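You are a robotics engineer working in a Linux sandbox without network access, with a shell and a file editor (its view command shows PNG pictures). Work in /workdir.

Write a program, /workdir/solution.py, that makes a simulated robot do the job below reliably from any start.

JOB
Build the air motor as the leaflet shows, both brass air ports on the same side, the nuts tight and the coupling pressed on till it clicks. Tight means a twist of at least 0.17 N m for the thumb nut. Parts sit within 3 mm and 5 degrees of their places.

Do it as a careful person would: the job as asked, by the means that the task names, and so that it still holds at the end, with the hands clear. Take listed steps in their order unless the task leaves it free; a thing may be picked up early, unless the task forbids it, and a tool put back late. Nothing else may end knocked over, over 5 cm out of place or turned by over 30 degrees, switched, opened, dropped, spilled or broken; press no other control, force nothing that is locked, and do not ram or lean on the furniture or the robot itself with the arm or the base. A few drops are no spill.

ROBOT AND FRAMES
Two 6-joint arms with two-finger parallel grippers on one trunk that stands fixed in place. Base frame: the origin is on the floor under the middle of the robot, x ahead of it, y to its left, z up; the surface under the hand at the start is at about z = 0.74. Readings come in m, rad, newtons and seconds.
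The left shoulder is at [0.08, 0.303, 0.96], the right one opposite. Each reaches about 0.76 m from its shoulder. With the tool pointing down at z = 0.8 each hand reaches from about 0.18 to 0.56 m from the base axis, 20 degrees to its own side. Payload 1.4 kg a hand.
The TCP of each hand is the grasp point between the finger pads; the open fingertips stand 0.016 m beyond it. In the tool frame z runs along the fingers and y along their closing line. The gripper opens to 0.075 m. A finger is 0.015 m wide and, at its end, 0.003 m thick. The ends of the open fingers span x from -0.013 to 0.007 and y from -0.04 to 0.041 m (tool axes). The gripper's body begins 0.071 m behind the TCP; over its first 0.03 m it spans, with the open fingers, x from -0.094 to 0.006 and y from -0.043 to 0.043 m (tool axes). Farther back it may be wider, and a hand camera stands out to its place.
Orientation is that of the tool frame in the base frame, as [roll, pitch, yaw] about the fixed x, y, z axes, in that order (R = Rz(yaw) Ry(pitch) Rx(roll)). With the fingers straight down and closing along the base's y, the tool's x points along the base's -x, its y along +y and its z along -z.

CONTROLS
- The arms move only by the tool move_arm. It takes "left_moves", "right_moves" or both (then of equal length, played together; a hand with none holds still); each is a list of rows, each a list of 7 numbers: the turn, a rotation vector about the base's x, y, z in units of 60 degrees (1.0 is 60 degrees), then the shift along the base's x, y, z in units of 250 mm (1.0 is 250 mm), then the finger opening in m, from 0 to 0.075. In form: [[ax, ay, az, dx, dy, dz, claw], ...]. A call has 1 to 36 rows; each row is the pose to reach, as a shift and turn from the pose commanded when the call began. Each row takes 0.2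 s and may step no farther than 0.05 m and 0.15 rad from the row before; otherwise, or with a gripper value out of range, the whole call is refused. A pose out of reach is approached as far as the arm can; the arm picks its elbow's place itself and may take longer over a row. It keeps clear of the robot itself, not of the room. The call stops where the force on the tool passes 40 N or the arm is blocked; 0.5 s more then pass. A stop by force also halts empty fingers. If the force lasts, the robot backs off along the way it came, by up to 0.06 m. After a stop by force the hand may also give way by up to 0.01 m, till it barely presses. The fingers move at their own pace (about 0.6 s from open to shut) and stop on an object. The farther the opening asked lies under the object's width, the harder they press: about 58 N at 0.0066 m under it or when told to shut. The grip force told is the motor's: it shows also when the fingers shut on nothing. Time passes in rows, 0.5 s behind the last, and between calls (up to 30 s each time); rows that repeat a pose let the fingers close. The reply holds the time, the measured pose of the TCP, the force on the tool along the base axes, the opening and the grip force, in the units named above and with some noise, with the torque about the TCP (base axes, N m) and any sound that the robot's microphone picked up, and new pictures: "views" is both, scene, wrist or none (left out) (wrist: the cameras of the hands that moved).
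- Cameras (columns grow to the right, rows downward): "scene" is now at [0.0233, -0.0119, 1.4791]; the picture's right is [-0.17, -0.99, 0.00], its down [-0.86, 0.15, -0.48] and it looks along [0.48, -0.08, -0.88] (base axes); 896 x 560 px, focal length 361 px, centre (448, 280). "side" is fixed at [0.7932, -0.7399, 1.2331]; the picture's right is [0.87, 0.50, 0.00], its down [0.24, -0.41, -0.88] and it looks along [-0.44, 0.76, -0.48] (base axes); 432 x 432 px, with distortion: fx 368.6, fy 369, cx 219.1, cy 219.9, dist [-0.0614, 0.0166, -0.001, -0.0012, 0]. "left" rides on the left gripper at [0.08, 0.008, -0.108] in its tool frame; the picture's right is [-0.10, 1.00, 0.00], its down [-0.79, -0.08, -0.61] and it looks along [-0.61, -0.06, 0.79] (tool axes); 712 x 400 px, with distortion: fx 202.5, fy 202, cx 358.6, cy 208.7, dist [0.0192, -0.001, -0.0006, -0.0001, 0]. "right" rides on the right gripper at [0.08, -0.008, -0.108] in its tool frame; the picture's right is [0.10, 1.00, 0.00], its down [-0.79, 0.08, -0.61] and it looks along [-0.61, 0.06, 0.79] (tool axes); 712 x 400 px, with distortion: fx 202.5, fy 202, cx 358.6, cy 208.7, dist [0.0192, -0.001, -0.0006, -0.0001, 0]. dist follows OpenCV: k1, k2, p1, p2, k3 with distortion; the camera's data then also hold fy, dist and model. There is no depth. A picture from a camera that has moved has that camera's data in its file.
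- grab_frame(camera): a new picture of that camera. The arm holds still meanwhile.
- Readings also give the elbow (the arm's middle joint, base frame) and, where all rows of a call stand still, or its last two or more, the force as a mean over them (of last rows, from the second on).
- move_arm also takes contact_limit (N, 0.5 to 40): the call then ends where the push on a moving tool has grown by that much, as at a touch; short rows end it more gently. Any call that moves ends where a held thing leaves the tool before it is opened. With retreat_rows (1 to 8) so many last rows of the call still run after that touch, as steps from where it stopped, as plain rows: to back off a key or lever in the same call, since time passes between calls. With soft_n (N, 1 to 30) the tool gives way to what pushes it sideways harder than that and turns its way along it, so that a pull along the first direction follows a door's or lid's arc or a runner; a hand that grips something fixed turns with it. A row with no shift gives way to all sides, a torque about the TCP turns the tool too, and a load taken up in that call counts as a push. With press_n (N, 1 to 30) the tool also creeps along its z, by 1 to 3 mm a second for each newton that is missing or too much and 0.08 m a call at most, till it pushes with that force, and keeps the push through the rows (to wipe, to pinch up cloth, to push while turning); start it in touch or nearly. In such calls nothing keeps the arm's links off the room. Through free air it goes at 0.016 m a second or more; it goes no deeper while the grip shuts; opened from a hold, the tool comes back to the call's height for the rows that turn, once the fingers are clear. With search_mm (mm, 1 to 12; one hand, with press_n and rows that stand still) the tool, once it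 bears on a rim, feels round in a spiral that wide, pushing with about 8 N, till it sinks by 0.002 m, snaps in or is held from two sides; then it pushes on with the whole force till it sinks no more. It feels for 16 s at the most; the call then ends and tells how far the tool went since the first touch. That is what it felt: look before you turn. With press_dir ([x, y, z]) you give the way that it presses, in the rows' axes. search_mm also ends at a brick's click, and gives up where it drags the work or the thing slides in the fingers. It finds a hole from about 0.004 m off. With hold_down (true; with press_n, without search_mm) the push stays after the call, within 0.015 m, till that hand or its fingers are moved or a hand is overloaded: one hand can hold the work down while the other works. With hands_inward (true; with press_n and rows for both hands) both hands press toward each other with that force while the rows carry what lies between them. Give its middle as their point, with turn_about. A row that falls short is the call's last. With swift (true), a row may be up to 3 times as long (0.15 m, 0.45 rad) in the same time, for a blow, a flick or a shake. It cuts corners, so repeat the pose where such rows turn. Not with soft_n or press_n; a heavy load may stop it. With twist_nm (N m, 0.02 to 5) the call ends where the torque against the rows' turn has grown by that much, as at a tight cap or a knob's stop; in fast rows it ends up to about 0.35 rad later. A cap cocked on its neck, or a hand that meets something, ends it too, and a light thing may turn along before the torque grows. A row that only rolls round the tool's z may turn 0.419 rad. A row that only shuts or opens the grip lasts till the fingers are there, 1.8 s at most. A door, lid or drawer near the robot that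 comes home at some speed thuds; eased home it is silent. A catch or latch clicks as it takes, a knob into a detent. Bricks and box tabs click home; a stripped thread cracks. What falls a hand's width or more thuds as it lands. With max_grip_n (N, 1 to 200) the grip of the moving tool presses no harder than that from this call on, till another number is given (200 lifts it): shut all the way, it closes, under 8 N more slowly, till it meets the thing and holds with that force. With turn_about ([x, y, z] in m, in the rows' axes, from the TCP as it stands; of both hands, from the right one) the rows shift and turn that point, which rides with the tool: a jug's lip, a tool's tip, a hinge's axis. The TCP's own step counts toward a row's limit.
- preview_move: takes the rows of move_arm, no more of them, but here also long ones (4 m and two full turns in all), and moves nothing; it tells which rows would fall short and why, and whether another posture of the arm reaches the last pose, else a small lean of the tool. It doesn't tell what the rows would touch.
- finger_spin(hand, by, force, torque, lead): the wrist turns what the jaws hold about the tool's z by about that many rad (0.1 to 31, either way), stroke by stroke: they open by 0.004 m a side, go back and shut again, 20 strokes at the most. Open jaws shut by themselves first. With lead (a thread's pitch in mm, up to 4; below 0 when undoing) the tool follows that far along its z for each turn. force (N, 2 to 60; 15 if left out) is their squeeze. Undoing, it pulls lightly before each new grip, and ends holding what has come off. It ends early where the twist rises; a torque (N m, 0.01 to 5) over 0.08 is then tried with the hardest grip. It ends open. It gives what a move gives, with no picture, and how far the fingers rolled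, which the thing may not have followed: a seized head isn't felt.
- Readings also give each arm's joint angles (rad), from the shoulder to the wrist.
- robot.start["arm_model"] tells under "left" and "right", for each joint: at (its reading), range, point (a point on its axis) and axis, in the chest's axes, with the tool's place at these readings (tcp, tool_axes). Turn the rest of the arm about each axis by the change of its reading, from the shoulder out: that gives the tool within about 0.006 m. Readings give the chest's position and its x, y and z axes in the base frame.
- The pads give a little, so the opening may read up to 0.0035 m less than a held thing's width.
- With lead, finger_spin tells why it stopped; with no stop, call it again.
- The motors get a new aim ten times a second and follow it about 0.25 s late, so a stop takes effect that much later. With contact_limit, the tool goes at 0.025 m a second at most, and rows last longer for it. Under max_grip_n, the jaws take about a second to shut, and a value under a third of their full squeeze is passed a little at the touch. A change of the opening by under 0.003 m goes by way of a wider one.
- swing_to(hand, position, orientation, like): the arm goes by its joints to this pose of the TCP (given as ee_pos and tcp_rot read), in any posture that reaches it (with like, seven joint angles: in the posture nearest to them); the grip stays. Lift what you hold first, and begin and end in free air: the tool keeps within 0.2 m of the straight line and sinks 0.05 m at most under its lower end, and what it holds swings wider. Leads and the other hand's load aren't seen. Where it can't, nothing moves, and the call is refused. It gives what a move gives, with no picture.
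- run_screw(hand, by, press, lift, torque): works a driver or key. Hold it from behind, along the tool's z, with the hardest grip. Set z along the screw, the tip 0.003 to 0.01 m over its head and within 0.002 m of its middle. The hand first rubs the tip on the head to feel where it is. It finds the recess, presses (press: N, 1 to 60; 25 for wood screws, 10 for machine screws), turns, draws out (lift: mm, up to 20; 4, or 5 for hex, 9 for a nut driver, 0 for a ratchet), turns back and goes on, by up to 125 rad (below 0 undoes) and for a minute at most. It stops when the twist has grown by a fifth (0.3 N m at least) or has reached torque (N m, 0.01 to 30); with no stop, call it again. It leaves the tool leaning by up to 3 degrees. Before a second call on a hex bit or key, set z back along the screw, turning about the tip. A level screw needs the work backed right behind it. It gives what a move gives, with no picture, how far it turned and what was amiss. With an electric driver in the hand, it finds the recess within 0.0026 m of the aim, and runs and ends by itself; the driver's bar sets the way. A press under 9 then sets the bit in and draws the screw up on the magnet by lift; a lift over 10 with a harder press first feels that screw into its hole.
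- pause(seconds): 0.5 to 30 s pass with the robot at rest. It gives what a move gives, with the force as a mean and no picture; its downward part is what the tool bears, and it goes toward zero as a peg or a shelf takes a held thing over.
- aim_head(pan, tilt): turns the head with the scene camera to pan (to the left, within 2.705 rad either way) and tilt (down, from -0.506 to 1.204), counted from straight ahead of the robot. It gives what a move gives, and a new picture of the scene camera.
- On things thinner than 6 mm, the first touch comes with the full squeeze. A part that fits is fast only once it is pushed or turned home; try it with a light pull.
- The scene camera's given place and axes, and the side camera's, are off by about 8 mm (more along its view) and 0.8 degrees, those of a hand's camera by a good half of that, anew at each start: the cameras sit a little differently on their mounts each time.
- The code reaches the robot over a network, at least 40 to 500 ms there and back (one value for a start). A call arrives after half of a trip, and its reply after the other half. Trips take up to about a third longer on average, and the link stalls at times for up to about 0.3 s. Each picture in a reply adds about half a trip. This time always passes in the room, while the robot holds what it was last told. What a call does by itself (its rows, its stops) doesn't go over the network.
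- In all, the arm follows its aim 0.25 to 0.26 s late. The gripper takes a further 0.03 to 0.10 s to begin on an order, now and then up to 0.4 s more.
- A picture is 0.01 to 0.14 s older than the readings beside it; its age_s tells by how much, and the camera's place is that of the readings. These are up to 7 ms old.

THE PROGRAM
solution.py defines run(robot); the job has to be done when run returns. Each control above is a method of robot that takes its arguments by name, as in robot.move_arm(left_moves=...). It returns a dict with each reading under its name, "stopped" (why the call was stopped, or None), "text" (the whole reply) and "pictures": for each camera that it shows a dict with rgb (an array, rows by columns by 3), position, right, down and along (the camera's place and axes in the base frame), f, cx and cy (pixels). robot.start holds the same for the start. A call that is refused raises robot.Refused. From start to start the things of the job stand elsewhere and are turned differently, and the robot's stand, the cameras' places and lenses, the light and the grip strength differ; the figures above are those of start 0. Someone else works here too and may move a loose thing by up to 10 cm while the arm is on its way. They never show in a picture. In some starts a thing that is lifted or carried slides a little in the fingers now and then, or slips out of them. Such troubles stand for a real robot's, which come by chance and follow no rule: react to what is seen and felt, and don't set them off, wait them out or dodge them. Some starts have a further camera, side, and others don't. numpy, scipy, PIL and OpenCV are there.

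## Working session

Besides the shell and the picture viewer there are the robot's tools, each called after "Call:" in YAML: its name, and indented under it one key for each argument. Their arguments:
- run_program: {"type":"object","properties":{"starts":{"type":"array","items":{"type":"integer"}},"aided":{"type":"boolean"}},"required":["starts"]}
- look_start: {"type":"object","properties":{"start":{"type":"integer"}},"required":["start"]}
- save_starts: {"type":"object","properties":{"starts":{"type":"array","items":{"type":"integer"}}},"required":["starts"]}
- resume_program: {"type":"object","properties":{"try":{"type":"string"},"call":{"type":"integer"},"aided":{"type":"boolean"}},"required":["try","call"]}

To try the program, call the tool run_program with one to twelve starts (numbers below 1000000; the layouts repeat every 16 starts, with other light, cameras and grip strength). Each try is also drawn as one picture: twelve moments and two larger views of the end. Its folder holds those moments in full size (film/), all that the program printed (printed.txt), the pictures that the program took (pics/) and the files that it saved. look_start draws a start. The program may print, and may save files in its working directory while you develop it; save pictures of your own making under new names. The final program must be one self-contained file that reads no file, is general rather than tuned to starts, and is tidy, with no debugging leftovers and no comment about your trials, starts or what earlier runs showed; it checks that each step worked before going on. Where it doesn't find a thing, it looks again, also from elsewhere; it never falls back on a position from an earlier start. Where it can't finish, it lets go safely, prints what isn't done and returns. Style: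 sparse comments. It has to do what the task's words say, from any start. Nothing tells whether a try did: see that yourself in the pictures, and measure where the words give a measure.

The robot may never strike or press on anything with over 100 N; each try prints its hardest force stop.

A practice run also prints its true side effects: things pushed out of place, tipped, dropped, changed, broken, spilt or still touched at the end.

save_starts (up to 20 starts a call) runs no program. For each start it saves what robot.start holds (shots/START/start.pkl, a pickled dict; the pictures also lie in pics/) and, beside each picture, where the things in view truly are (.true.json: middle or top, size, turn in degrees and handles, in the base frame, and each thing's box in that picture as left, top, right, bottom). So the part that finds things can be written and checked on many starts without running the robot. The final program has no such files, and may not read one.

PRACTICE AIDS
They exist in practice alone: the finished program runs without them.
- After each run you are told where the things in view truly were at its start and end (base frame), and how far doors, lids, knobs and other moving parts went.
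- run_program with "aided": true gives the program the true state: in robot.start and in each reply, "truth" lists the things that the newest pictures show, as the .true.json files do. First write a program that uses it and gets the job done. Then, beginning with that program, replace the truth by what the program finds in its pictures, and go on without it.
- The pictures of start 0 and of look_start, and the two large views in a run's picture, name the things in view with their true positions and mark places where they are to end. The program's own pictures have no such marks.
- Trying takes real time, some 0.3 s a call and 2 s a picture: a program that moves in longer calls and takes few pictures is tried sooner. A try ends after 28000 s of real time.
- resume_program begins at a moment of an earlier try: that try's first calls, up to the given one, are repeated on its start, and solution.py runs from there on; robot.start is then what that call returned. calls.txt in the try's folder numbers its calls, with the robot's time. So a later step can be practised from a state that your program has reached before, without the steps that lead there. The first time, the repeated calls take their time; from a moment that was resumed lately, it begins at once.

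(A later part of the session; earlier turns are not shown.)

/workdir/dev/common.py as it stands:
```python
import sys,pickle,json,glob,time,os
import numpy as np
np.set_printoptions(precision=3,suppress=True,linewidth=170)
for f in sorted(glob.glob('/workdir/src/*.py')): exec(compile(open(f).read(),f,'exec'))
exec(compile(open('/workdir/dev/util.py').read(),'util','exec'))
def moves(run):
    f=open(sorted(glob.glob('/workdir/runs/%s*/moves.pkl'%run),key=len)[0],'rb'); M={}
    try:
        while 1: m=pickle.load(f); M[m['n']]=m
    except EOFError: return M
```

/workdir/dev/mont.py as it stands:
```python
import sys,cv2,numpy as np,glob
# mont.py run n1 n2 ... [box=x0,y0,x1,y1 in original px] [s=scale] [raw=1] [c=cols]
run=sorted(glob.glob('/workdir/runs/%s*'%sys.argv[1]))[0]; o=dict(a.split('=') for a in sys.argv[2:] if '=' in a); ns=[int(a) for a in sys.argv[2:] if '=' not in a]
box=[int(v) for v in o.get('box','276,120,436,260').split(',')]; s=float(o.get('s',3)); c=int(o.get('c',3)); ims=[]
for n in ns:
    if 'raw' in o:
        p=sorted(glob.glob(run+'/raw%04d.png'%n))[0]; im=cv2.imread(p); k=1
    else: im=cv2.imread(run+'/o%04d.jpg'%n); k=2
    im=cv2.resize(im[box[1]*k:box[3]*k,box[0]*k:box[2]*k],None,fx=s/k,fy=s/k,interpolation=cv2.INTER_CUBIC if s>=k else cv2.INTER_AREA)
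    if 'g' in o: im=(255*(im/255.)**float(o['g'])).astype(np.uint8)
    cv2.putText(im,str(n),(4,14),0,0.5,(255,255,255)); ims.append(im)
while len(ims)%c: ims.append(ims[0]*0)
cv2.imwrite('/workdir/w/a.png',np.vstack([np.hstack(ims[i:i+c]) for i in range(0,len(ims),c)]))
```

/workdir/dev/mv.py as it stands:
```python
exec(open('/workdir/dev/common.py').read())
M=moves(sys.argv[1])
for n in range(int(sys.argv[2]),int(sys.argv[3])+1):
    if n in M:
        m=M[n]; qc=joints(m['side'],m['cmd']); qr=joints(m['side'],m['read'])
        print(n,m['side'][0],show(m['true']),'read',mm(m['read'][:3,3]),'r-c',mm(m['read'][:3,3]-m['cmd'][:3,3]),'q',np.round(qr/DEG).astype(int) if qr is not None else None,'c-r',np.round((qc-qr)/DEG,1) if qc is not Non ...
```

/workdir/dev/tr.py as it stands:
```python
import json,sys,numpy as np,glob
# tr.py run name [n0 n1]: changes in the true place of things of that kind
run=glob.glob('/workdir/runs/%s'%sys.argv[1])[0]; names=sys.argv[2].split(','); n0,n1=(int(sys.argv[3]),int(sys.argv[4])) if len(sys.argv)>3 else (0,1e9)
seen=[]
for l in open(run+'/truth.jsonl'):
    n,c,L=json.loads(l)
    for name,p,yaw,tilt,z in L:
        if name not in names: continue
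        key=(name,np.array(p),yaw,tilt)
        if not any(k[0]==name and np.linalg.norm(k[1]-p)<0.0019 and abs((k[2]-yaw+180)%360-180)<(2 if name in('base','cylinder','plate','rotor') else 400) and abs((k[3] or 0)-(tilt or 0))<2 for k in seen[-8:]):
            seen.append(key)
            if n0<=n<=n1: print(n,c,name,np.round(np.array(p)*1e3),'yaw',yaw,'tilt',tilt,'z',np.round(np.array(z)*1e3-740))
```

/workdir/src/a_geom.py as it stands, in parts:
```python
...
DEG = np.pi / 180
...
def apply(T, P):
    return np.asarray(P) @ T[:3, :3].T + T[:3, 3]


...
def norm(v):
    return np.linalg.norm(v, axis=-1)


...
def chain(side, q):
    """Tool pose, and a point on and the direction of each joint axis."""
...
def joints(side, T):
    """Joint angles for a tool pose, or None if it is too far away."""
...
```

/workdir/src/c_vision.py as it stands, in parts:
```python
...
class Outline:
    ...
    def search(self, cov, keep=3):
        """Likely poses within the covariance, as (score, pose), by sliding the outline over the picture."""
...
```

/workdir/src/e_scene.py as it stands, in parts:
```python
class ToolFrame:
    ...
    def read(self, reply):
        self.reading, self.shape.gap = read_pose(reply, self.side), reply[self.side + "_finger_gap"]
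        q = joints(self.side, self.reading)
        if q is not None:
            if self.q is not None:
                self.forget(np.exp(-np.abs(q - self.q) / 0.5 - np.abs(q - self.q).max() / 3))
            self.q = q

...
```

```bash
cd /workdir; awk '/STEP the coupling/{f=1} f' runs/033_start19/dev.log | grep -v "^ \+File\|^ \+[a-z~^]" | head -40 | cut -c1-300;  python3 dev/tr.py 033_start19 coupling
```

```text
 833 1491.7 STEP the coupling
 833 1491.7 RELAY
 833 1491.7 PICK coupling left 2.86 [752.7, 296.6, 778.0] yaw -180.0 lean 125.0 [356.7, 212.4, 778.0] yaw 105.0 lean 125.0
 835 1498.0   look l 0.3s coup* 0.84/0.70/0  | dcou [-0.4, -0.2, -0.8, -0.0, 0.1, -0.0] Eco[6.6, -0.4, 0.1] z0-32
 838 1501.1   look l 0.2s coup* 0.78/0.71/2  | dcou [0.2, 0.7, 0.0, -0.0, -0.0, 0.1] Eco[6.6, -0.3, 0.1] z0-32
 840 1504.1   at grip [0.3, 0.2, -0.1]
 842 1505.1   MOVED coupling coupling [1.3, -1.7, -0.3, -0.0, 0.0, 0.3] 1.28 > 1.23
 842 1505.1   look l 0.2s coup* 0.92/0.71/0  | dcou [1.3, -1.6, -0.3, -0.0, 0.0, -0.2] Eco[8.0, -2.0, 0.1] z0-32
 843 1506.6   closed coupling 0.0
 843 1506.6 TROUBLE the fingers missed the coupling
 843 1506.6 CHECKPOINT 843 trouble
 848 1517.0   look h 1.2s plat 0.92/0.53/1 bear 0.85/0.60/0 nut 0.92/0.81/0 base* 0.87/-0.00/0 MISS coupling | dcou [0.1, -0.0, -0.1, -0.0, -0.0, -0.0] Eco[-55.0, 65.0, 5.1] z-2-24 t90 Eba[3.7, -0.5, 0.1] z0-82 y0
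 848 1517.0   FOUND coupling [767.0, 295.0, 740.1] yaw -0.2 lean 0.0 -> [823.2, 227.2, 740.0] yaw -0.0 lean 0.0 1.10
 848 1517.0   look h 0.5s coup* 0.77/0.64/0  | dcou [-0.7, -0.1, -0.0, -0.0, -0.0, 0.0] Eco[0.5, -2.9, 5.0] z-2-24 t90
 851 1524.3   look l 0.4s  MISS coupling | dcou [0.0, 0.0, 0.0, 0.0, 0.0, 0.0] Eco[0.5, -2.9, 5.0] z-2-24 t90
 853 1526.6   look l 0.2s  MISS coupling | dcou [0.0, 0.0, 0.0, 0.0, 0.0, 0.0] Eco[0.5, -2.9, 5.0] z-2-24 t90
 853 1526.6 TROUBLE the coupling is not to be seen
 853 1526.6 CHECKPOINT 853 trouble
 855 1532.3   look h 1.3s plat 0.92/0.52/0 bear 0.85/0.60/0 nut 0.92/0.81/0 coup* 0.77/0.64/0 base* 0.87/-0.00/0  | dcou [0.1, 0.0, -0.0, -0.0, -0.0, -0.0] Eco[0.5, -2.9, 5.0] z-2-24 t90 Eba[3.7, -0.5, 0.1] z0-82 y0
 855 1532.3 RELAY
 855 1532.3 TROUBLE no hand can take the coupling
 855 1532.3 CHECKPOINT 855 trouble
 855 1532.3 FAILED Traceback (most recent call last):
<run_path>.Trouble: no hand can take the coupling

 855 1532.3 CHECKPOINT 855 trouble
1 1.8 coupling [759. 297. 756.] yaw 156.0 tilt 0 z [ 0. 32.]
843 1506.6 coupling [811. 263. 751.] yaw 109.0 tilt 90 z [-2. 24.]
844 1507.7 coupling [822. 230. 751.] yaw -71.0 tilt 90 z [-2. 24.]
```

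```bash
cd /workdir; python3 dev/mv.py 033_start18 864 875; sed -n '866,876p' runs/033_start18/calls.txt | cut -c1-200; ls runs/033_start18/film; cp runs/033_start18/o0868.jpg w/a.jpg; tail -12 runs/033_start18/printed.txt | cut -c1-300
```

```text
864 r [337.5, -11.3, 886.9] yaw -100.1 lean 119.4 read [336.1, -4.4, 887.2] r-c [-2.1, -0.8, -2.0] q [ 35   8 138 -20  35  22] c-r [-0.1  0.  -0.6  0.5  0.   0.1] [-0.4, -0.1, -1.4] 
865 r [236.4, -439.0, 950.5] yaw 179.7 lean 179.5 read [234.4, -439.1, 950.5] r-c [-3.5, 1.0, 0.3] q [-31  -2 113  69  -3  29] c-r [ 0.5  0.4 -0.4 -0.4 -0.4 -0.2] [0.2, -0.1, -1.6] 
866 l [608.0, 292.8, 805.8] yaw -74.9 lean 178.9 read [603.8, 296.4, 809.4] r-c [-4.5, 2.8, -5.8] q [  4  70  34  73   0 101] c-r [-0.4 -0.4 -0.5 -0.3  0.1  0.3] [-7.9, -0.4, -1.4] 
867 l [617.1, 290.0, 812.8] yaw -75.0 lean 179.1 read [613.0, 293.5, 817.2] r-c [4.7, -0.1, 2.1] q [  4  70  32  73   1 101] c-r [ 0.1 -0.8  1.9 -0.3 -0.2 -0. ] [4.8, 0.8, 0.0] 
869 l [620.5, 289.9, 816.1] yaw -75.1 lean 178.3 read [616.6, 293.5, 820.9] r-c [3.6, 0.0, 3.7] q [  4  70  31  73   1 101] c-r [ 0.  -0.   0.8  0.1  0.1  0. ] [0.3, 0.9, 0.0] 
870 l [620.7, 290.2, 815.1] yaw -75.0 lean 178.3 read [616.8, 293.8, 819.9] r-c [3.8, 0.3, 2.7] q [  4  71  31  73   1 101] c-r [-0.  -0.3  1.1  0.1  0.1 -0. ] [4.2, 1.1, -0.3] 
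872 l [638.9, 290.3, 832.2] yaw -75.1 lean 173.4 read [635.1, 293.9, 838.7] r-c [-5.9, -0.1, 1.9] q [  4  70  29  70   1 101] c-r [-0.   1.2 -1.7 -0.5  0.  -0.1] [7.1, 1.5, -0.2] 
873 l [629.5, 290.1, 814.6] yaw -75.0 lean 176.6 read [625.6, 293.7, 820.0] r-c [-15.4, -0.3, -16.8] q [  4  72  29  72   1 101] c-r [-0.1 -0.9 -1.2 -2.2  0.  -0.1] [-3.1, -1.2, -4.3] 
866 1605.0 s move_arm
867 1606.2 s move_arm
868 1606.3 s grab_frame
869 1608.2 s move_arm
870 1609.2 s move_arm
871 1610.7 s move_arm
872 1611.7 s move_arm
873 1612.8 s move_arm
874 1614.0 s move_arm
00_0s.png
01_53s.png
02_94s.png
03_157s.png
04_258s.png
05_412s.png
06_573s.png
07_766s.png
08_912s.png
09_1135s.png
10_1332s.png
11_1614s.png
FAILED at 18 Trouble('the left arm was stopped: stopped in row 3 (left hand): the force on the tool passed its limit at 40 N (the readings are from after the stop); the commanded pose is now the measured one')
```

View /workdir/runs/033_start18/film.png

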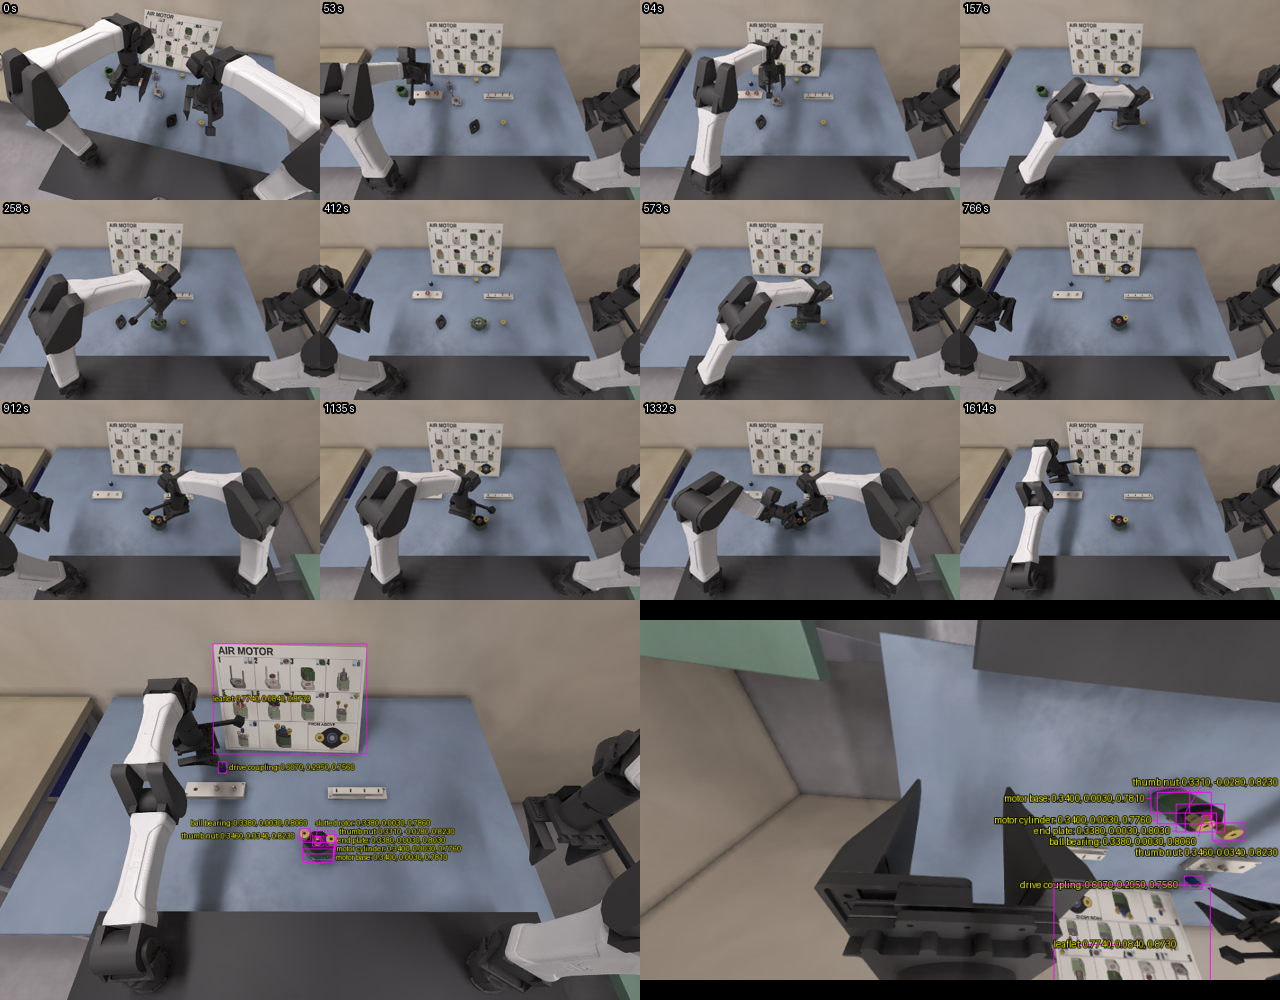

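```bash
cd /workdir; awk '$1>=450 && $1<=470' runs/033_start23/dev.log | cut -c1-330 | head -20; python3 dev/tr.py 033_start23 nut; python3 dev/mont.py 033_start23 453 460 462 469 box=0,0,712,300 s=1 c=2
```

```text
 450  827.9   look l 1.2s plat* 0.82/0.71/1 bear* 0.67/0.65/1 cyli* 0.56/0.04/1 base* 0.70/0.06/1 bear 0.91/0.58/1 roto* 0.69/0.00/1  | dbea [-0.9, -0.6, 0.3, -0.5, -1.0, -0.1] Ebe[0.5, 0.1, 0.7] z62-70 Eba[1.4, 0.1, 0.0] z0-82 y0
 450  827.9 INSPECT bearing True [-0.0, 0.3, 0.7] yaw -89.8 lean 1.1
 450  827.9 CHECKPOINT 450 after the upper bearing
 450  827.9 STEP starting nut 1
 450  827.9 PICK nut right 0.48 [476.8, -292.5, 771.9] yaw -165.0 lean 170.0 [338.1, -32.9, 849.0] yaw -134.5 lean 170.0
 453  838.1   look r 0.4s nut 0.87/0.77/0 coup 0.73/0.45/0 vane 0.88/0.37/0 MISS nut | dnut [0.1, 0.5, -0.1, -0.0, 0.0, 0.1] Enu[-54.7, -0.2, 1.0] z-3-26 t90
 453  838.1 TROUBLE the nut is not where it was
 453  838.1 CHECKPOINT 453 trouble
 458  848.0   look h 1.0s plat 0.89/0.61/0 bear 0.87/0.73/0 nut* 0.87/0.59/0 coup* 0.88/0.46/0 cyli 0.77/0.18/0 base* 0.88/0.05/0 MISS nut | dnut [-0.1, -0.0, -0.0, -0.0, 0.0, 0.0] Enu[2.2, -2.0, 0.0] z0-26 Enu[-54.8, -0.2, 1.0] z-3-26 t90
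 458  848.0   FOUND nut [478.3, -292.2, 740.0] yaw 0.0 lean 0.1 -> [522.5, -289.5, 740.0] yaw 0.0 lean 0.0 0.91
 458  848.0   look h 0.6s nut* 0.56/0.60/0  | dnut [0.2, -0.6, -0.0, 0.0, -0.0, -0.0] Enu[-10.3, 1.9, 1.0] z-3-26 t90
 460  853.2   look r 0.5s nut 0.88/0.74/0 coup 0.69/0.56/1 vane 0.83/0.46/0 MISS nut | dnut [0.1, 0.4, -0.3, -0.0, 0.0, 0.0] Enu[-10.3, 1.9, 1.0] z-3-26 t90
 462  858.0   look r 1.3s plat 0.88/0.60/0 nut 0.92/0.91/2 cyli 0.89/0.65/0 bear 0.71/0.42/0 MISS nut | dnut [-0.6, -1.2, -0.0, -0.0, 0.1, -0.1] Enu[-10.2, 1.9, 1.0] z-3-26 t90
 462  858.0 TROUBLE the nut is not to be seen
 462  858.0 CHECKPOINT 462 trouble
 467  867.9   look h 1.2s plat 0.89/0.61/0 bear 0.87/0.73/0 nut* 0.65/0.56/0 nut* 0.88/0.59/0 coup* 0.88/0.45/0 cyli 0.76/0.18/0 base* 0.88/0.05/0  | dnut [-0.0, -0.0, -0.0, -0.0, 0.0, 0.0] Enu[2.3, -2.0, 0.0] z0-26 Enu[-10.5, 2.1, 1.0] z-3-26 t90
 467  867.9 PICK nut right 0.54 [521.1, -289.9, 772.0] yaw -180.0 lean 170.0 [338.4, -32.8, 849.0] yaw -134.5 lean 170.0
 469  873.5   look r 0.5s coup 0.70/0.48/0 vane 0.86/0.47/0 nut 0.85/0.63/1 MISS nut | dnut [-0.1, 0.0, -0.4, -0.0, 0.0, 0.0] Enu[-10.4, 2.1, 1.0] z-3-26 t90
 469  873.5 TROUBLE the nut is not where it was
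 469  873.5 CHECKPOINT 469 trouble
1 2.1 nut [ 477. -291.  753.] yaw 66.0 tilt 0 z [ 0. 26.]
1 2.1 nut [ 617. -362.  753.] yaw 103.0 tilt 0 z [ 0. 26.]
452 838.1 nut [ 533. -292.  752.] yaw 77.0 tilt 90 z [-3. 26.]
```

View /workdir/w/a.png

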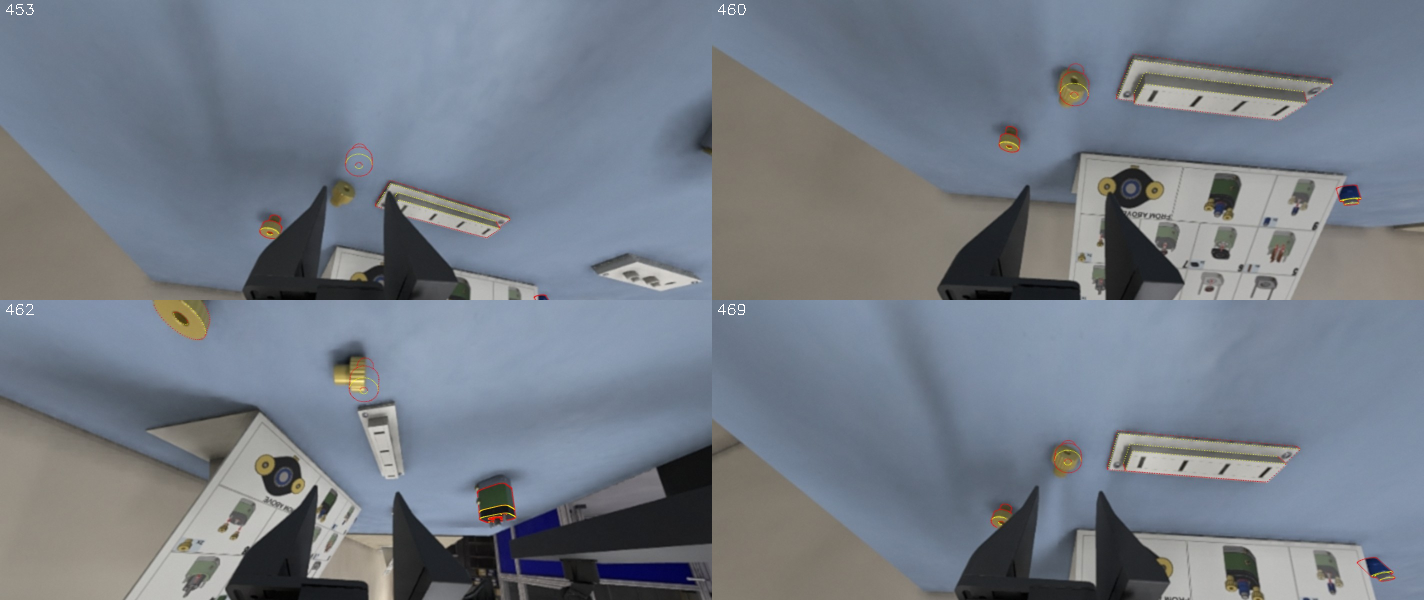

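```bash
cd /workdir; python3 dev/mv.py 033_start23 449 453; sed -n '450,454p' runs/033_start23/calls.txt; python3 - <<'E'
import glob,re
for f in sorted(glob.glob('runs/*/dev.log')):
    L=open(f).read().split('\n'); picks=sum(' PICK ' in l for l in L)
    out=[]
    for l in L:
        m=re.search(r'MOVED (\w+) (\w+) \[([^\]]*)\]',l)
        if m:
            d=[float(x) for x in m.group(3).split(',')]
            if max(map(abs,d[:3]))>3 or max(map(abs,d[3:]))>4: out.append(l.split()[0]+' '+m.group(1)+str(d))
        if 'FOUND' in l or 'slipped' in l or 'left the tool' in l or 'thud' in l: out.append(l[:110])
    if picks>1: print(f,picks,out)
E
```

```text
449 l [337.8, -1.4, 855.4] yaw 135.7 lean 179.4 read [334.8, -0.9, 856.5] r-c [0.1, -0.9, -1.6] q [-47  45  71  65  -1   5] c-r [ 0.2 -0.5  0.5 -0.2 -0.3 -0.2] [1.1, 0.0, -1.1] 
451 l [242.3, 441.2, 949.1] yaw -179.9 lean 179.8 read [240.4, 439.4, 948.2] r-c [2.2, 1.0, -0.7] q [ 32   0 112  69   0 -30] c-r [ 0.2 -0.6  0.4  0.2 -0.2 -0.3] [1.3, 0.5, 0.3] 
452 r [476.7, -293.0, 818.8] yaw -165.1 lean 169.8 read [476.9, -292.1, 819.3] r-c [0.0, -0.5, 1.9] q [ 1 37 92 38  4 14] c-r [ 0.   0.3 -0.1 -0.   0.1  0.1] [-0.2, -0.4, 0.5] 
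450 828.1 s grab_frame
451 834.5 s move_arm
452 838.1 s move_arm
453 838.4 s grab_frame
454 840.4 s move_arm
runs/031_start1/dev.log 12 []
runs/031_start10/dev.log 4 []
runs/031_start12/dev.log 13 []
runs/032_start2/dev.log 5 ['115 plate[-0.3, 0.0, -4.4, 0.0, 0.2, -0.7]']
runs/032_start4/dev.log 4 []
runs/033_start16/dev.log 9 ['150 cylinder[-4.2, 3.3, 0.4, 0.1, 0.0, -0.0]', '163 cylinder[-0.5, 0.3, -6.6, 0.8, 1.2, -0.4]', '163 base[4.1, 18.9, 0.1, 0.3, 0.1, 16.2]', '167 base[-0.5, -1.6, 0.6, -0.0, 0.0, 6.2]', " 246  435.0   <move_arm> ['stopped in row 7 (left hand): the held thing left the tool; the commanded pose is n", ' 246  435.0 TROUBLE the left arm was stopped: stopped in row 7 (left hand): the held thing left the tool; the ', '253 rotor[0.5, 1.6, -1.0, 0.1, -0.0, -9.9]']
runs/033_start18/dev.log 16 [' 460  766.5   FOUND nut [634.1, 15.0, 739.9] yaw -0.0 lean 0.1 -> [642.5, 70.7, 740.0] yaw 0.0 lean 0.0 1.17', '868 coupling[10.2, 1.3, 0.1, 0.0, -0.0, 0.1]']
runs/033_start19/dev.log 13 [' 848 1517.0   FOUND coupling [767.0, 295.0, 740.1] yaw -0.2 lean 0.0 -> [823.2, 227.2, 740.0] yaw -0.0 lean 0.']
runs/033_start21/dev.log 14 ['96 cylinder[-1.2, 0.8, -7.0, 0.8, 1.0, 0.0]', '116 rotor[-0.0, -0.1, 0.0, 0.0, 0.1, -11.7]']
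runs/033_start23/dev.log 13 [' 458  848.0   FOUND nut [478.3, -292.2, 740.0] yaw 0.0 lean 0.1 -> [522.5, -289.5, 740.0] yaw 0.0 lean 0.0 0.9']
runs/033_start26/dev.log 5 [' 186  351.6   FOUND vane [343.3, 197.8, 740.0] yaw -60.4 lean 0.0 -> [329.1, 190.2, 740.0] yaw 120.3 lean 0.1 ']
runs/033_start27/dev.log 12 []
runs/033_start30/dev.log 7 []
runs/033_start31/dev.log 15 [' 115  200.8   FOUND cylinder [382.1, 281.8, 740.0] yaw 171.0 lean 0.1 -> [350.2, 343.4, 740.0] yaw 169.2 lean ']
```

```bash
cd /workdir; awk '$1>=225 && $1<=262' runs/033_start16/dev.log | cut -c1-260; python3 dev/mv.py 033_start16 236 250;  python3 dev/tr.py 033_start16 base,cylinder,rotor 230 262; sed -n '240,250p' runs/033_start16/calls.txt
```

```text
 225  398.8   look l 0.8s cyli* 0.76/0.79/2 base 0.84/0.46/2 coup 0.84/0.64/0 bear 0.67/0.30/1  | dcyl [0.4, -0.2, -0.1, 0.3, 0.0, 0.1] Ecy[-2.5, -1.2, -0.0] z20-60 y0
 227  404.4   look l 1.1s cyli* 0.82/0.83/0 nut 0.88/0.82/2 nut 0.87/0.72/1 coup 0.84/0.58/1 base* 0.83/0.38/0  | dcyl [0.0, -0.0, 0.0, -0.0, -0.0, 0.1] Ecy[-2.5, -1.4, 0.7] z98-139 t1 y0 Eba[-2.7, -1.3, 0.1] z0-82 y-0
 231  409.3   look l 0.8s cyli* 0.81/0.83/0 nut 0.88/0.84/1 nut 0.86/0.73/0 coup 0.86/0.57/1 base* 0.81/0.37/0  | dcyl [0.0, 0.0, -0.0, 0.0, -0.0, 0.0] Ecy[-2.6, -1.3, 0.4] z86-127 t1 y-0 Eba[-2.7, -1.3, 0.1] z0-82 y-0
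 233  412.9   lined up [-0.3, 0.6, 0.9] read-cmd [0.8, 1.4, -3.8] F [-0.4, 0.8, -1.1] Tq [0.06, 0.06, -0.02] gap 0.0534
 234  414.4   lower cylinder 60.0 [-0.6, -0.0, 60.3] read-cmd [0.5, 1.6, -3.1] F [0.7, 0.5, -0.5] Tq [0.03, 0.05, -0.02] gap 0.0534
 235  416.4   lower cylinder 48.0 [-0.8, -0.2, 48.7] read-cmd [0.6, 1.6, -2.7] F [-0.1, 0.3, -0.5] Tq [0.03, 0.05, 0.0] gap 0.0534
 236  418.4   lower cylinder 36.0 [-0.9, -0.2, 36.1] read-cmd [0.5, 1.6, -3.3] F [0.2, 1.0, -0.5] Tq [0.04, 0.04, 0.03] gap 0.0534
 237  420.4   lower cylinder 24.0 [-1.1, -0.5, 23.9] read-cmd [0.8, 1.6, -3.4] F [-1.2, 0.0, -1.1] Tq [0.01, 0.01, -0.01] gap 0.0534
 238  422.3   lower cylinder 12.0 [-1.1, -0.5, 11.8] read-cmd [0.8, 1.5, -3.5] F [0.4, 0.7, 1.0] Tq [0.03, 0.04, -0.01] gap 0.0534
 239  424.1   lower cylinder 4.0 [-1.6, 0.1, 5.4] read-cmd [0.3, 1.0, -1.8] F [-1.1, 0.9, -1.1] Tq [0.03, 0.04, -0.04] gap 0.0534
 240  425.7   lower cylinder 0.0 [-1.3, -0.3, 0.3] read-cmd [0.5, 1.5, -3.0] F [0.3, 0.5, -0.2] Tq [0.02, 0.06, -0.03] gap 0.0534
 241  426.8   home [0.3, 0.6, -0.1] read-cmd [7.4, -2.4, 7.8] F [0.3, -0.2, 4.4] Tq [0.06, 0.04, -0.02] gap 0.0534
 245  430.1   look l 0.7s cyli* 0.80/0.80/2 nut 0.87/0.74/2 coup 0.86/0.55/0 nut 0.88/0.83/0 base* 0.70/0.07/2  | dcyl [-1.4, -0.2, -0.3, 0.3, 0.4, 0.0] Ecy[-2.5, -2.1, 0.1] z16-56 y1 Eba[-2.4, -1.6, 0.1] z0-82 y-0
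 245  430.1 INSPECT cylinder True [-0.5, 0.3, 0.1] yaw -0.1 lean 0.4
 245  430.1 CHECKPOINT 245 after the cylinder
 245  430.1 STEP the rotor
 245  430.1 RELAY
 245  430.1 PICK rotor left 1.06 [634.7, 226.8, 809.8] yaw 175.6 lean 141.8 [354.2, 203.3, 810.1] yaw 150.0 lean 142.0
 246  435.0   <move_arm> ['stopped in row 7 (left hand): the held thing left the tool; the commanded pose is now the measured one']
 246  435.0 TROUBLE the left arm was stopped: stopped in row 7 (left hand): the held thing left the tool; the commanded pose is now the measured one
 246  435.0 CHECKPOINT 246 trouble
 251  443.1   look h 1.5s plat* 0.90/0.90/0 bear* 0.83/0.54/0 coup* 0.91/0.46/0 nut* 0.92/0.68/0 nut* 0.88/0.69/0 roto* 0.78/0.42/0 vane 0.87/0.25/0 vane* 0.90/0.43/0 vane* 0.87/0.46/0 vane* 0.90/0.40/0 vane* 0.88/0.36/0 MISS base | dpla [-0.0, 0.0, 0.1, -0.0,
 251  443.1 RELAY
 251  443.1 PICK rotor left 1.06 [634.7, 226.8, 809.8] yaw 175.6 lean 141.8 [354.2, 203.3, 810.1] yaw 150.0 lean 142.0
 253  452.1   MOVED rotor rotor [0.5, 1.6, -1.0, 0.1, -0.0, -9.9] 0.90 > 0.74
 253  452.1   look l 0.4s roto* 0.72/0.37/2  | drot [0.2, 1.6, -0.8, 0.0, 0.0, -10.0] Ero[-1.7, 1.6, -0.6] z0-77 y2
 256  455.6   look l 0.4s roto* 0.74/0.28/1 nut 0.86/0.78/0  | drot [-0.1, 0.7, 0.1, -0.0, -0.1, -0.1] Ero[-2.3, 1.7, -0.6] z0-77 y1
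 258  458.7   at grip [-0.5, 0.3, -1.0]
 260  459.7   look l 0.4s roto* 0.69/0.24/9 nut 0.86/0.78/1  | drot [-0.7, -1.1, 0.3, -0.0, 0.0, -0.2] Ero[-2.5, 1.6, -0.6] z0-77 y1
 261  461.4   closed rotor 0.0093
236 l [321.3, 6.2, 822.1] yaw 72.6 lean 178.3 read [333.3, 21.6, 819.6] r-c [0.5, 1.6, -3.3] q [-50  41  86  56  -2 -59] c-r [-0.4  0.3 -1.3  1.4  0.4  0.1] [0.2, 1.0, -0.5] 
237 l [321.7, 6.0, 809.9] yaw 72.4 lean 178.4 read [333.6, 21.6, 807.6] r-c [0.8, 1.6, -3.4] q [-50  42  87  54  -2 -59] c-r [-0.4  0.1 -0.9  1.1  0.5  0.3] [-1.2, 0.0, -1.1] 
238 l [321.7, 5.9, 797.7] yaw 72.4 lean 178.6 read [333.6, 21.6, 795.6] r-c [0.8, 1.5, -3.5] q [-50  44  87  53  -2 -59] c-r [-0.4 -0.  -0.7  0.9  0.4  0.3] [0.4, 0.7, 1.0] 
239 l [321.2, 5.3, 791.4] yaw 72.3 lean 178.5 read [333.1, 21.1, 789.3] r-c [0.3, 1.0, -1.8] q [-50  44  88  51  -2 -59] c-r [-0.3  0.2 -0.7  0.8  0.4  0.3] [-1.1, 0.9, -1.1] 
240 l [321.5, 5.7, 786.3] yaw 72.3 lean 178.4 read [333.3, 21.6, 784.2] r-c [0.5, 1.5, -3.0] q [-50  45  88  50  -2 -59] c-r [-0.4  0.2 -1.1  1.2  0.4  0.3] [0.3, 0.5, -0.2] 
241 l [321.0, 5.9, 786.0] yaw 72.3 lean 178.6 read [332.8, 21.8, 784.0] r-c [7.4, -2.4, 7.8] q [-50  45  88  50  -2 -59] c-r [-0.3  1.4 -0.2  0.9 -0.6  0.3] [0.3, -0.2, 4.4] 
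242 l [322.6, 6.7, 786.4] yaw 72.5 lean 178.1 read [334.3, 22.5, 784.2] r-c [1.5, 0.7, 0.2] q [-50  45  89  50  -2 -59] c-r [-0.2  0.3 -0.5  0.6 -0.   0.1] [1.7, -2.8, 0.5] 
243 l [321.4, 7.7, 784.7] yaw 72.5 lean 178.3 read [333.1, 23.6, 782.6] r-c [0.3, 1.8, -1.4] q [-50  45  89  50  -2 -59] c-r [-0.2  0.3 -0.9  0.9 -0.   0. ] [0.4, -0.8, 0.6] 
244 l [321.7, 9.1, 810.1] yaw 72.4 lean 178.2 read [333.6, 25.0, 807.5] r-c [0.3, 1.7, -4.7] q [-50  42  88  54  -2 -60] c-r [-0.2 -0.2 -0.9  1.1  0.1  0.2] [-0.2, -0.1, -0.1] 
247 l [400.3, 32.0, 845.3] yaw 96.9 lean 169.6 read [410.9, 44.4, 840.2] r-c [-1.1, -1.6, 0.3] q [-39  43  77  54  -2 -45] c-r [ 0.3  0.   0.1 -0.1 -0.  -0. ] [-0.6, -0.1, 0.0] 
248 l [400.2, 31.8, 845.8] yaw 96.9 lean 169.7 read [410.8, 44.2, 840.7] r-c [-1.2, -1.8, 0.8] q [-39  43  77  55  -2 -45] c-r [ 0.3 -0.1  0.4 -0.4 -0.  -0. ] [-1.9, 1.2, -0.8] 
249 l [398.3, 31.0, 871.4] yaw 96.9 lean 170.1 read [409.2, 43.2, 866.3] r-c [-1.9, -0.6, -2.8] q [-40  42  73  60  -2 -45] c-r [ 0.2 -0.3 -0.2  0.1 -0.  -0.2] [1.0, 0.6, -1.5] 
250 l [241.9, 437.9, 950.8] yaw 179.6 lean 179.5 read [249.3, 422.3, 948.6] r-c [1.4, -1.9, 0.6] q [ 28   2 110  72  -1 -30] c-r [ 0.4  0.4 -0.1  0.2  0.2 -0.1] [1.8, -0.2, 0.6] 
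230 409.3 cylinder [327.  10. 847.] yaw 106.0 tilt 1 z [ 86. 127.]
232 411.7 cylinder [327.  11. 845.] yaw 106.0 tilt 1 z [ 84. 126.]
233 412.9 cylinder [327.  10. 843.] yaw 106.0 tilt 1 z [ 82. 123.]
234 414.4 cylinder [326.  10. 836.] yaw 106.0 tilt 1 z [ 75. 117.]
234 414.4 rotor [643. 226. 779.] yaw -76.0 tilt 0 z [ 0. 77.]
235 416.4 cylinder [326.  10. 825.] yaw 106.0 tilt 1 z [ 64. 106.]
236 418.4 base [326.  10. 781.] yaw 106.0 tilt 0 z [ 0. 82.]
236 418.4 cylinder [326.  10. 812.] yaw 106.0 tilt 1 z [51. 93.]
237 420.4 cylinder [326.  10. 800.] yaw 106.0 tilt 1 z [39. 81.]
238 422.3 cylinder [326.  10. 788.] yaw 106.0 tilt 1 z [27. 69.]
239 424.1 cylinder [326.  10. 782.] yaw 106.0 tilt 1 z [21. 62.]
240 425.7 cylinder [326.  10. 777.] yaw 106.0 tilt 1 z [16. 57.]
246 435.0 base [384.  24. 781.] yaw 123.0 tilt 0 z [ 0. 82.]
246 435.0 cylinder [384.  25. 776.] yaw 123.0 tilt 0 z [16. 56.]
246 435.0 rotor [643. 226. 779.] yaw -76.0 tilt 0 z [ 0. 77.]
262 462.9 rotor [633. 226. 795.] yaw -76.0 tilt 2 z [16. 95.]
240 425.7 s move_arm
241 426.8 s move_arm
242 427.8 s move_arm
243 428.8 s move_arm
244 430.1 s move_arm
245 430.2 s grab_frame
246 435.0 s move_arm
247 436.0 s move_arm
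248 436.8 s move_arm
249 438.2 s move_arm
250 442.0 s move_arm
```

```bash
cd /workdir; cat > dev/q2.py <<'E'
exec(open('/workdir/dev/common.py').read())
def levers(side,q):
    T,points,axes=chain(side,q); hand=apply(T,[-0.04,0,-0.11])
    L=[(0.3*points[2]+0.4*points[3]+0.3*hand-points[1])/0.3,(0.5*points[3]+0.4*hand-0.9*points[2])/0.25,(hand-points[3])/0.1,(hand-points[4])/0.1]
    return np.array([0]+[r[0]*a[1]-r[1]*a[0] for r,a in zip(L,axes[1:])]+[0])
for run in sorted(glob.glob('/workdir/runs/033_start*')):
    run=os.path.basename(run); M=moves(run)
    for side in('left','right'):
        ms=[m for m in M.values() if m['side']==side]; X=[];Y=[];S=[];Q=[]
        for a,b in zip(ms,ms[1:]):
            qa,qb,qc=joints(side,a['read']),joints(side,b['read']),joints(side,b['cmd'])
            if qa is None or qb is None or qc is None or b['held'] or b['true'][2,3]<0.80 or norm(b['F'])>6 or b['kw']: continue
            if norm(b['true'][:2,3]-[0.34,0])<0.07 and b['true'][2,3]<0.86: continue
            X.append(levers(side,qb)); Y.append((qc-qb)/DEG); S.append(np.clip((qb-qa)/DEG/0.3,-1,1)); Q.append(qb/DEG)
        X,Y,S=map(np.array,(X,Y,S))
        if len(X)<15: continue
        s=''
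        for j in (0,1,2,3,4):
            A=np.c_[X[:,j],S[:,j],np.ones(len(X))]; c=np.linalg.lstsq(A,Y[:,j],rcond=None)[0]
            s+=' | g%5.2f s%5.2f c%5.2f sd%.2f/%.2f'%(*c,(Y[:,j]-A@c).std(),Y[:,j].std()) if j else ''
        print(run[4:],side[0],'%3d'%len(X),s)
E
python3 dev/q2.py
```

```text
start16 l  43  | g 0.31 s 0.15 c-0.29 sd0.41/0.44 | g-2.67 s 0.03 c 2.21 sd0.47/0.53 | g 0.23 s 0.13 c 0.17 sd0.48/0.50 | g-0.55 s 0.02 c-0.06 sd0.15/0.15
start18 l  60  | g-0.29 s 0.19 c 0.30 sd0.41/0.43 | g-1.95 s 0.01 c 1.86 sd0.65/0.66 | g 0.37 s 0.08 c-0.16 sd0.45/0.47 | g-0.77 s 0.00 c-0.09 sd0.17/0.18
start18 r  34  | g 0.28 s 0.15 c-0.28 sd0.34/0.39 | g 4.79 s 0.15 c-4.08 sd0.44/0.49 | g 0.33 s 0.21 c-0.18 sd0.36/0.40 | g 0.75 s 0.05 c 0.03 sd0.16/0.16
start19 l  55  | g 0.33 s 0.33 c-0.19 sd0.38/0.54 | g-1.78 s 0.14 c 1.38 sd0.63/0.67 | g 0.28 s 0.02 c 0.06 sd0.41/0.43 | g-0.93 s-0.09 c-0.02 sd0.14/0.17
start19 r  40  | g-0.63 s 0.38 c 0.79 sd0.33/0.42 | g 1.97 s 0.04 c-1.86 sd0.40/0.41 | g-0.20 s 0.03 c 0.03 sd0.27/0.29 | g-0.59 s 0.07 c 0.10 sd0.19/0.20
start21 l  65  | g-0.31 s 0.23 c 0.33 sd0.26/0.32 | g-0.25 s 0.13 c 0.19 sd0.30/0.33 | g-0.16 s 0.04 c-0.03 sd0.29/0.29 | g-0.56 s-0.02 c 0.01 sd0.17/0.18
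start21 r  31  | g 0.14 s 0.14 c 0.00 sd0.19/0.26 | g 0.66 s 0.13 c-0.69 sd0.29/0.32 | g 0.23 s 0.22 c 0.02 sd0.29/0.34 | g-2.23 s 0.05 c 0.11 sd0.18/0.26
start23 l  37  | g 0.03 s 0.33 c 0.12 sd0.43/0.54 | g 1.19 s 0.23 c-1.30 sd0.69/0.72 | g-0.04 s-0.03 c 0.11 sd0.41/0.41 | g-0.81 s-0.04 c-0.13 sd0.17/0.18
start23 r  39  | g 0.12 s 0.27 c-0.05 sd0.31/0.41 | g-0.95 s 0.10 c 0.84 sd0.36/0.38 | g-0.17 s 0.04 c 0.01 sd0.29/0.30 | g-0.42 s 0.09 c-0.03 sd0.17/0.19
start26 l  31  | g 0.32 s 0.17 c-0.22 sd0.22/0.32 | g 0.84 s 0.13 c-0.76 sd0.29/0.32 | g-0.09 s 0.11 c 0.10 sd0.32/0.34 | g-0.13 s-0.06 c 0.05 sd0.22/0.22
start27 l  34  | g-0.18 s 0.23 c 0.24 sd0.29/0.34 | g-1.26 s 0.00 c 1.06 sd0.48/0.48 | g-0.26 s 0.04 c 0.09 sd0.35/0.36 | g 0.05 s-0.03 c 0.07 sd0.12/0.12
start27 r  25  | g-0.66 s 0.44 c 0.68 sd0.24/0.37 | g 1.51 s 0.22 c-1.45 sd0.34/0.39 | g 0.21 s 0.05 c-0.02 sd0.25/0.25 | g 0.85 s 0.11 c-0.02 sd0.12/0.14
start30 l  42  | g-0.27 s 0.34 c 0.27 sd0.23/0.36 | g 0.77 s 0.16 c-0.72 sd0.41/0.44 | g 0.21 s 0.22 c-0.11 sd0.66/0.68 | g-1.12 s-0.15 c-0.12 sd0.40/0.41
start31 l  62  | g-0.29 s 0.22 c 0.45 sd0.31/0.36 | g 1.90 s 0.06 c-1.85 sd0.42/0.43 | g-0.36 s 0.10 c 0.14 sd0.32/0.35 | g-0.39 s 0.02 c-0.01 sd0.15/0.15
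start31 r  37  | g-0.30 s 0.29 c 0.35 sd0.15/0.27 | g-0.56 s 0.01 c 0.42 sd0.24/0.24 | g 0.14 s 0.12 c 0.04 sd0.25/0.27 | g 0.12 s 0.04 c 0.09 sd0.14/0.15
```

```bash
cd /workdir; cat > dev/q3.py <<'E'
exec(open('/workdir/dev/common.py').read())
for run in sorted(glob.glob('/workdir/runs/033_start*')):
    log=open(run+'/dev.log').read().split('\n'); run=os.path.basename(run); M=moves(run); out=[]
    for l in log:
        if 'at grip' in l:
            n=int(l.split()[0]); m=M[n]; r=M.get(n+1)
            q=joints(m['side'],m['read']); qc=joints(m['side'],m['cmd'])
            if r and qc is not None: out.append('%s q3=%3.0f z%+.1f d%+.1f'%(m['side'][0],q[2]/DEG,(m['read'][2,3]-m['cmd'][2,3])*1e3,norm(r['read'][:3,3]-m['read'][:3,3])*1e3))
    print(run[4:],' | '.join(out[:14]))
E
python3 dev/q3.py; python3 dev/mv.py 033_start16 62 80
```

```text
start16 r q3=101 z+1.9 d+0.4 | l q3= 42 z-2.3 d+5.9 | l q3=106 z+3.8 d+2.3 | l q3= 39 z-3.5 d+5.2 | l q3=105 z-0.3 d+2.0 | l q3= 61 z+5.1 d+2.8 | l q3=102 z+0.6 d+0.4 | l q3=101 z+0.9 d+1.4
start18 l q3= 92 z+2.7 d+0.6 | l q3= 82 z+2.6 d+1.2 | l q3= 63 z+3.1 d+2.0 | l q3= 59 z+2.1 d+2.1 | l q3= 65 z+3.0 d+1.1 | r q3= 81 z+3.8 d+1.0 | l q3= 84 z+2.2 d+0.1 | r q3= 88 z+2.5 d+0.6 | l q3= 84 z+1.1 d+0.8 | r q3= 95 z+2.1 d+0.5 | l q3= 85 z+2.0 d+0.7 | r q3=100 z+2.6 d+0.1 | l q3= 85 z+2.5 d+1.0 | l q3= 85 z+3.0 d+0.5
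start19 l q3= 76 z+1.7 d+0.3 | l q3= 45 z+3.6 d+1.4 | r q3= 55 z+3.5 d+0.6 | l q3=106 z+1.9 d+0.2 | r q3= 70 z+3.0 d+0.4 | l q3= 73 z+2.5 d+0.5 | r q3= 77 z+4.0 d+1.6 | l q3= 73 z+2.4 d+1.5 | r q3= 83 z+2.4 d+0.5 | l q3= 74 z+2.4 d+0.6 | r q3= 86 z+4.3 d+1.1 | l q3= 72 z+3.5 d+0.6 | l q3= 72 z+4.2 d+0.8 | r q3= 82 z+2.5 d+0.2
start20 
start21 l q3=109 z+1.8 d+0.4 | l q3= 52 z+2.3 d+2.3 | l q3=132 z+1.9 d+0.3 | l q3=139 z+1.3 d+0.5 | l q3=115 z+2.7 d+1.2 | r q3= 62 z+3.8 d+0.4 | l q3= 82 z+3.7 d+0.8 | r q3= 74 z+4.6 d+0.8 | l q3= 83 z+3.4 d+0.6 | r q3= 46 z+2.2 d+0.5 | l q3= 83 z+4.1 d+1.5 | r q3= 83 z+2.9 d+0.9 | l q3= 83 z+3.3 d+0.5 | l q3= 83 z+4.3 d+0.6
start23 l q3= 90 z+3.2 d+2.0 | l q3= 49 z+3.7 d+1.4 | l q3= 40 z+3.0 d+1.3 | l q3=112 z+1.3 d+1.1 | r q3= 93 z+2.8 d+0.9 | r q3=150 z+0.2 d+0.6 | l q3= 79 z+2.5 d+0.8 | r q3= 99 z+3.3 d+0.4 | l q3= 81 z+4.2 d+0.6 | r q3=104 z+2.5 d+0.3 | l q3= 80 z+2.9 d+0.8 | r q3=107 z+3.5 d+0.5 | l q3= 80 z+4.0 d+1.6 | l q3= 80 z+3.3 d+0.2
start26 l q3= 66 z+2.7 d+0.3 | l q3= 97 z+2.1 d+0.6 | l q3=121 z+1.7 d+0.5 | l q3= 66 z+2.4 d+0.7 | l q3= 36 z+2.6 d+0.4
start27 r q3=103 z+2.6 d+0.9 | l q3= 52 z+0.7 d+0.4 | l q3=114 z+1.3 d+1.9 | l q3=114 z+1.9 d+0.2 | l q3= 79 z+3.5 d+0.4 | l q3= 47 z+2.3 d+1.1 | r q3= 95 z+3.9 d+0.5 | l q3= 83 z+2.3 d+1.0 | r q3=100 z+3.0 d+0.4 | l q3= 84 z+3.5 d+1.0 | r q3=103 z+4.1 d+0.4 | l q3= 85 z+2.6 d+0.8 | r q3=105 z+3.3 d+0.2 | l q3= 85 z+3.1 d+2.2
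start30 l q3= 69 z+3.6 d+1.8 | l q3= 53 z+2.8 d+1.6 | l q3=132 z+1.3 d+1.1 | l q3= 95 z+2.4 d+1.2 | l q3=111 z+1.8 d+1.0 | l q3=111 z+2.6 d+1.1
start31 r q3= 87 z+3.3 d+0.8 | l q3= 52 z+2.8 d+0.8 | l q3= 52 z+2.3 d+0.2 | l q3=128 z+1.8 d+0.6 | l q3= 89 z+2.6 d+0.3 | r q3= 80 z+2.7 d+1.6 | l q3= 79 z+3.3 d+0.8 | r q3= 88 z+3.2 d+0.5 | l q3= 79 z+2.5 d+0.3 | r q3= 94 z+1.8 d+1.0 | l q3= 79 z+2.5 d+0.5 | r q3= 99 z+2.6 d+1.6 | l q3= 79 z+3.1 d+0.6 | l q3= 78 z+2.5 d+1.1
62 l [521.7, 95.4, 782.7] yaw -90.4 lean 178.8 read [527.1, 99.5, 780.0] r-c [-2.7, 0.8, -5.2] q [-18  69  42  74  -1 106] c-r [-0.1 -0.4 -0.4  0.1  0.2  0.2] [0.4, -0.3, 0.9] 
64 l [523.4, 94.6, 780.9] yaw -90.2 lean 179.2 read [529.2, 99.4, 778.3] r-c [-0.6, 0.7, -6.9] q [-18  69  42  73  -1 106] c-r [-0.1 -0.5 -0.7  0.9  0.  -0.1] [1.4, -0.3, -0.5] 
65 l [518.7, 96.2, 792.3] yaw -90.1 lean 177.9 read [524.1, 100.7, 790.2] r-c [-5.7, 1.7, -13.9] q [-18  69  40  77  -1 106] c-r [ 0.  -0.8 -1.5  0.8 -0.1 -0.1] [2.7, -1.4, -0.6] 
67 l [339.3, 1.3, 841.9] yaw 90.2 lean 178.8 read [352.1, 14.8, 840.2] r-c [-2.9, 2.2, -8.9] q [-48  46  72  65   0 -43] c-r [ 0.3  0.8 -3.6  3.2 -0.7 -0.6] [2.4, -3.1, -0.6] 
68 l [339.8, 0.3, 852.5] yaw 89.8 lean 179.7 read [352.7, 13.6, 851.0] r-c [-1.5, 0.3, 1.9] q [-48  47  69  69  -1 -44] c-r [ 0.2  0.5 -0.5  0.  -0.1 -0.1] [-0.8, 0.3, -0.4] 
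70 l [340.1, -0.2, 791.5] yaw 89.6 lean 179.5 read [350.8, 14.3, 789.9] r-c [-1.1, -0.3, 4.1] q [-48  51  76  58  -2 -44] c-r [ 0.1  0.7 -0.2 -0.3  0.1  0. ] [0.1, 0.3, 0.2] 
71 l [339.9, -0.2, 782.3] yaw 89.6 lean 179.5 read [350.5, 14.4, 780.7] r-c [-1.4, -0.2, 4.2] q [-48  52  77  56  -2 -44] c-r [ 0.1  0.7 -0.3 -0.3  0.1  0. ] [-0.9, -0.2, -0.8] 
72 l [340.2, -0.1, 776.4] yaw 89.6 lean 179.5 read [350.8, 14.5, 774.9] r-c [-2.0, -0.3, 4.3] q [-48  52  77  55  -2 -44] c-r [ 0.2  0.7 -0.3 -0.4  0.1  0. ] [-1.1, 1.4, 0.3] 
74 l [340.9, -0.8, 774.5] yaw 89.6 lean 179.5 read [352.0, 14.3, 773.1] r-c [-1.9, -1.7, 4.6] q [-48  53  76  55  -2 -44] c-r [ 0.4  0.6  0.1 -0.6 -0.1 -0.3] [-0.3, -1.7, 0.8] 
75 l [341.2, -0.3, 773.4] yaw 89.6 lean 179.5 read [352.2, 14.8, 772.0] r-c [-1.8, -1.9, 5.3] q [-48  53  77  55  -2 -44] c-r [ 0.4  0.6  0.2 -0.7 -0.1 -0.3] [-0.6, -1.2, 0.8] 
76 l [341.1, 0.3, 773.3] yaw 89.6 lean 179.5 read [352.1, 15.4, 771.9] r-c [-1.8, -1.8, 11.1] q [-48  53  77  55  -2 -44] c-r [ 0.4  1.2  0.5 -1.7 -0.  -0.2] [-0.7, 0.2, 2.5] 
77 l [341.8, 3.3, 773.3] yaw 89.2 lean 179.7 read [352.7, 18.3, 772.0] r-c [1.8, -0.7, 10.9] q [-48  53  77  55  -2 -45] c-r [ 0.1  1.4  0.2 -1.1 -0.4  0.4] [0.8, -1.0, 3.5] 
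78 l [342.0, 3.7, 773.1] yaw 89.1 lean 179.9 read [352.9, 18.8, 771.8] r-c [2.0, -0.2, 10.7] q [-48  53  77  55  -1 -45] c-r [ 0.1  1.4  0.1 -1.  -0.6  0.6] [-1.6, 1.3, 3.0] 
79 l [340.2, 3.2, 784.6] yaw 89.4 lean 179.8 read [351.2, 18.2, 783.3] r-c [-1.4, 2.8, -2.7] q [-48  52  76  57  -1 -45] c-r [-0.  -0.1 -0.6  0.2 -0.2  0.4] [0.1, -0.1, -0.6] 
80 l [342.2, 0.9, 783.6] yaw 89.5 lean 179.5 read [353.2, 15.9, 782.1] r-c [0.7, 0.4, 5.4] q [-48  52  76  56  -1 -44] c-r [-0.   0.7  0.1 -0.6 -0.2  0.3] [-0.8, 1.3, 0.6] 
```

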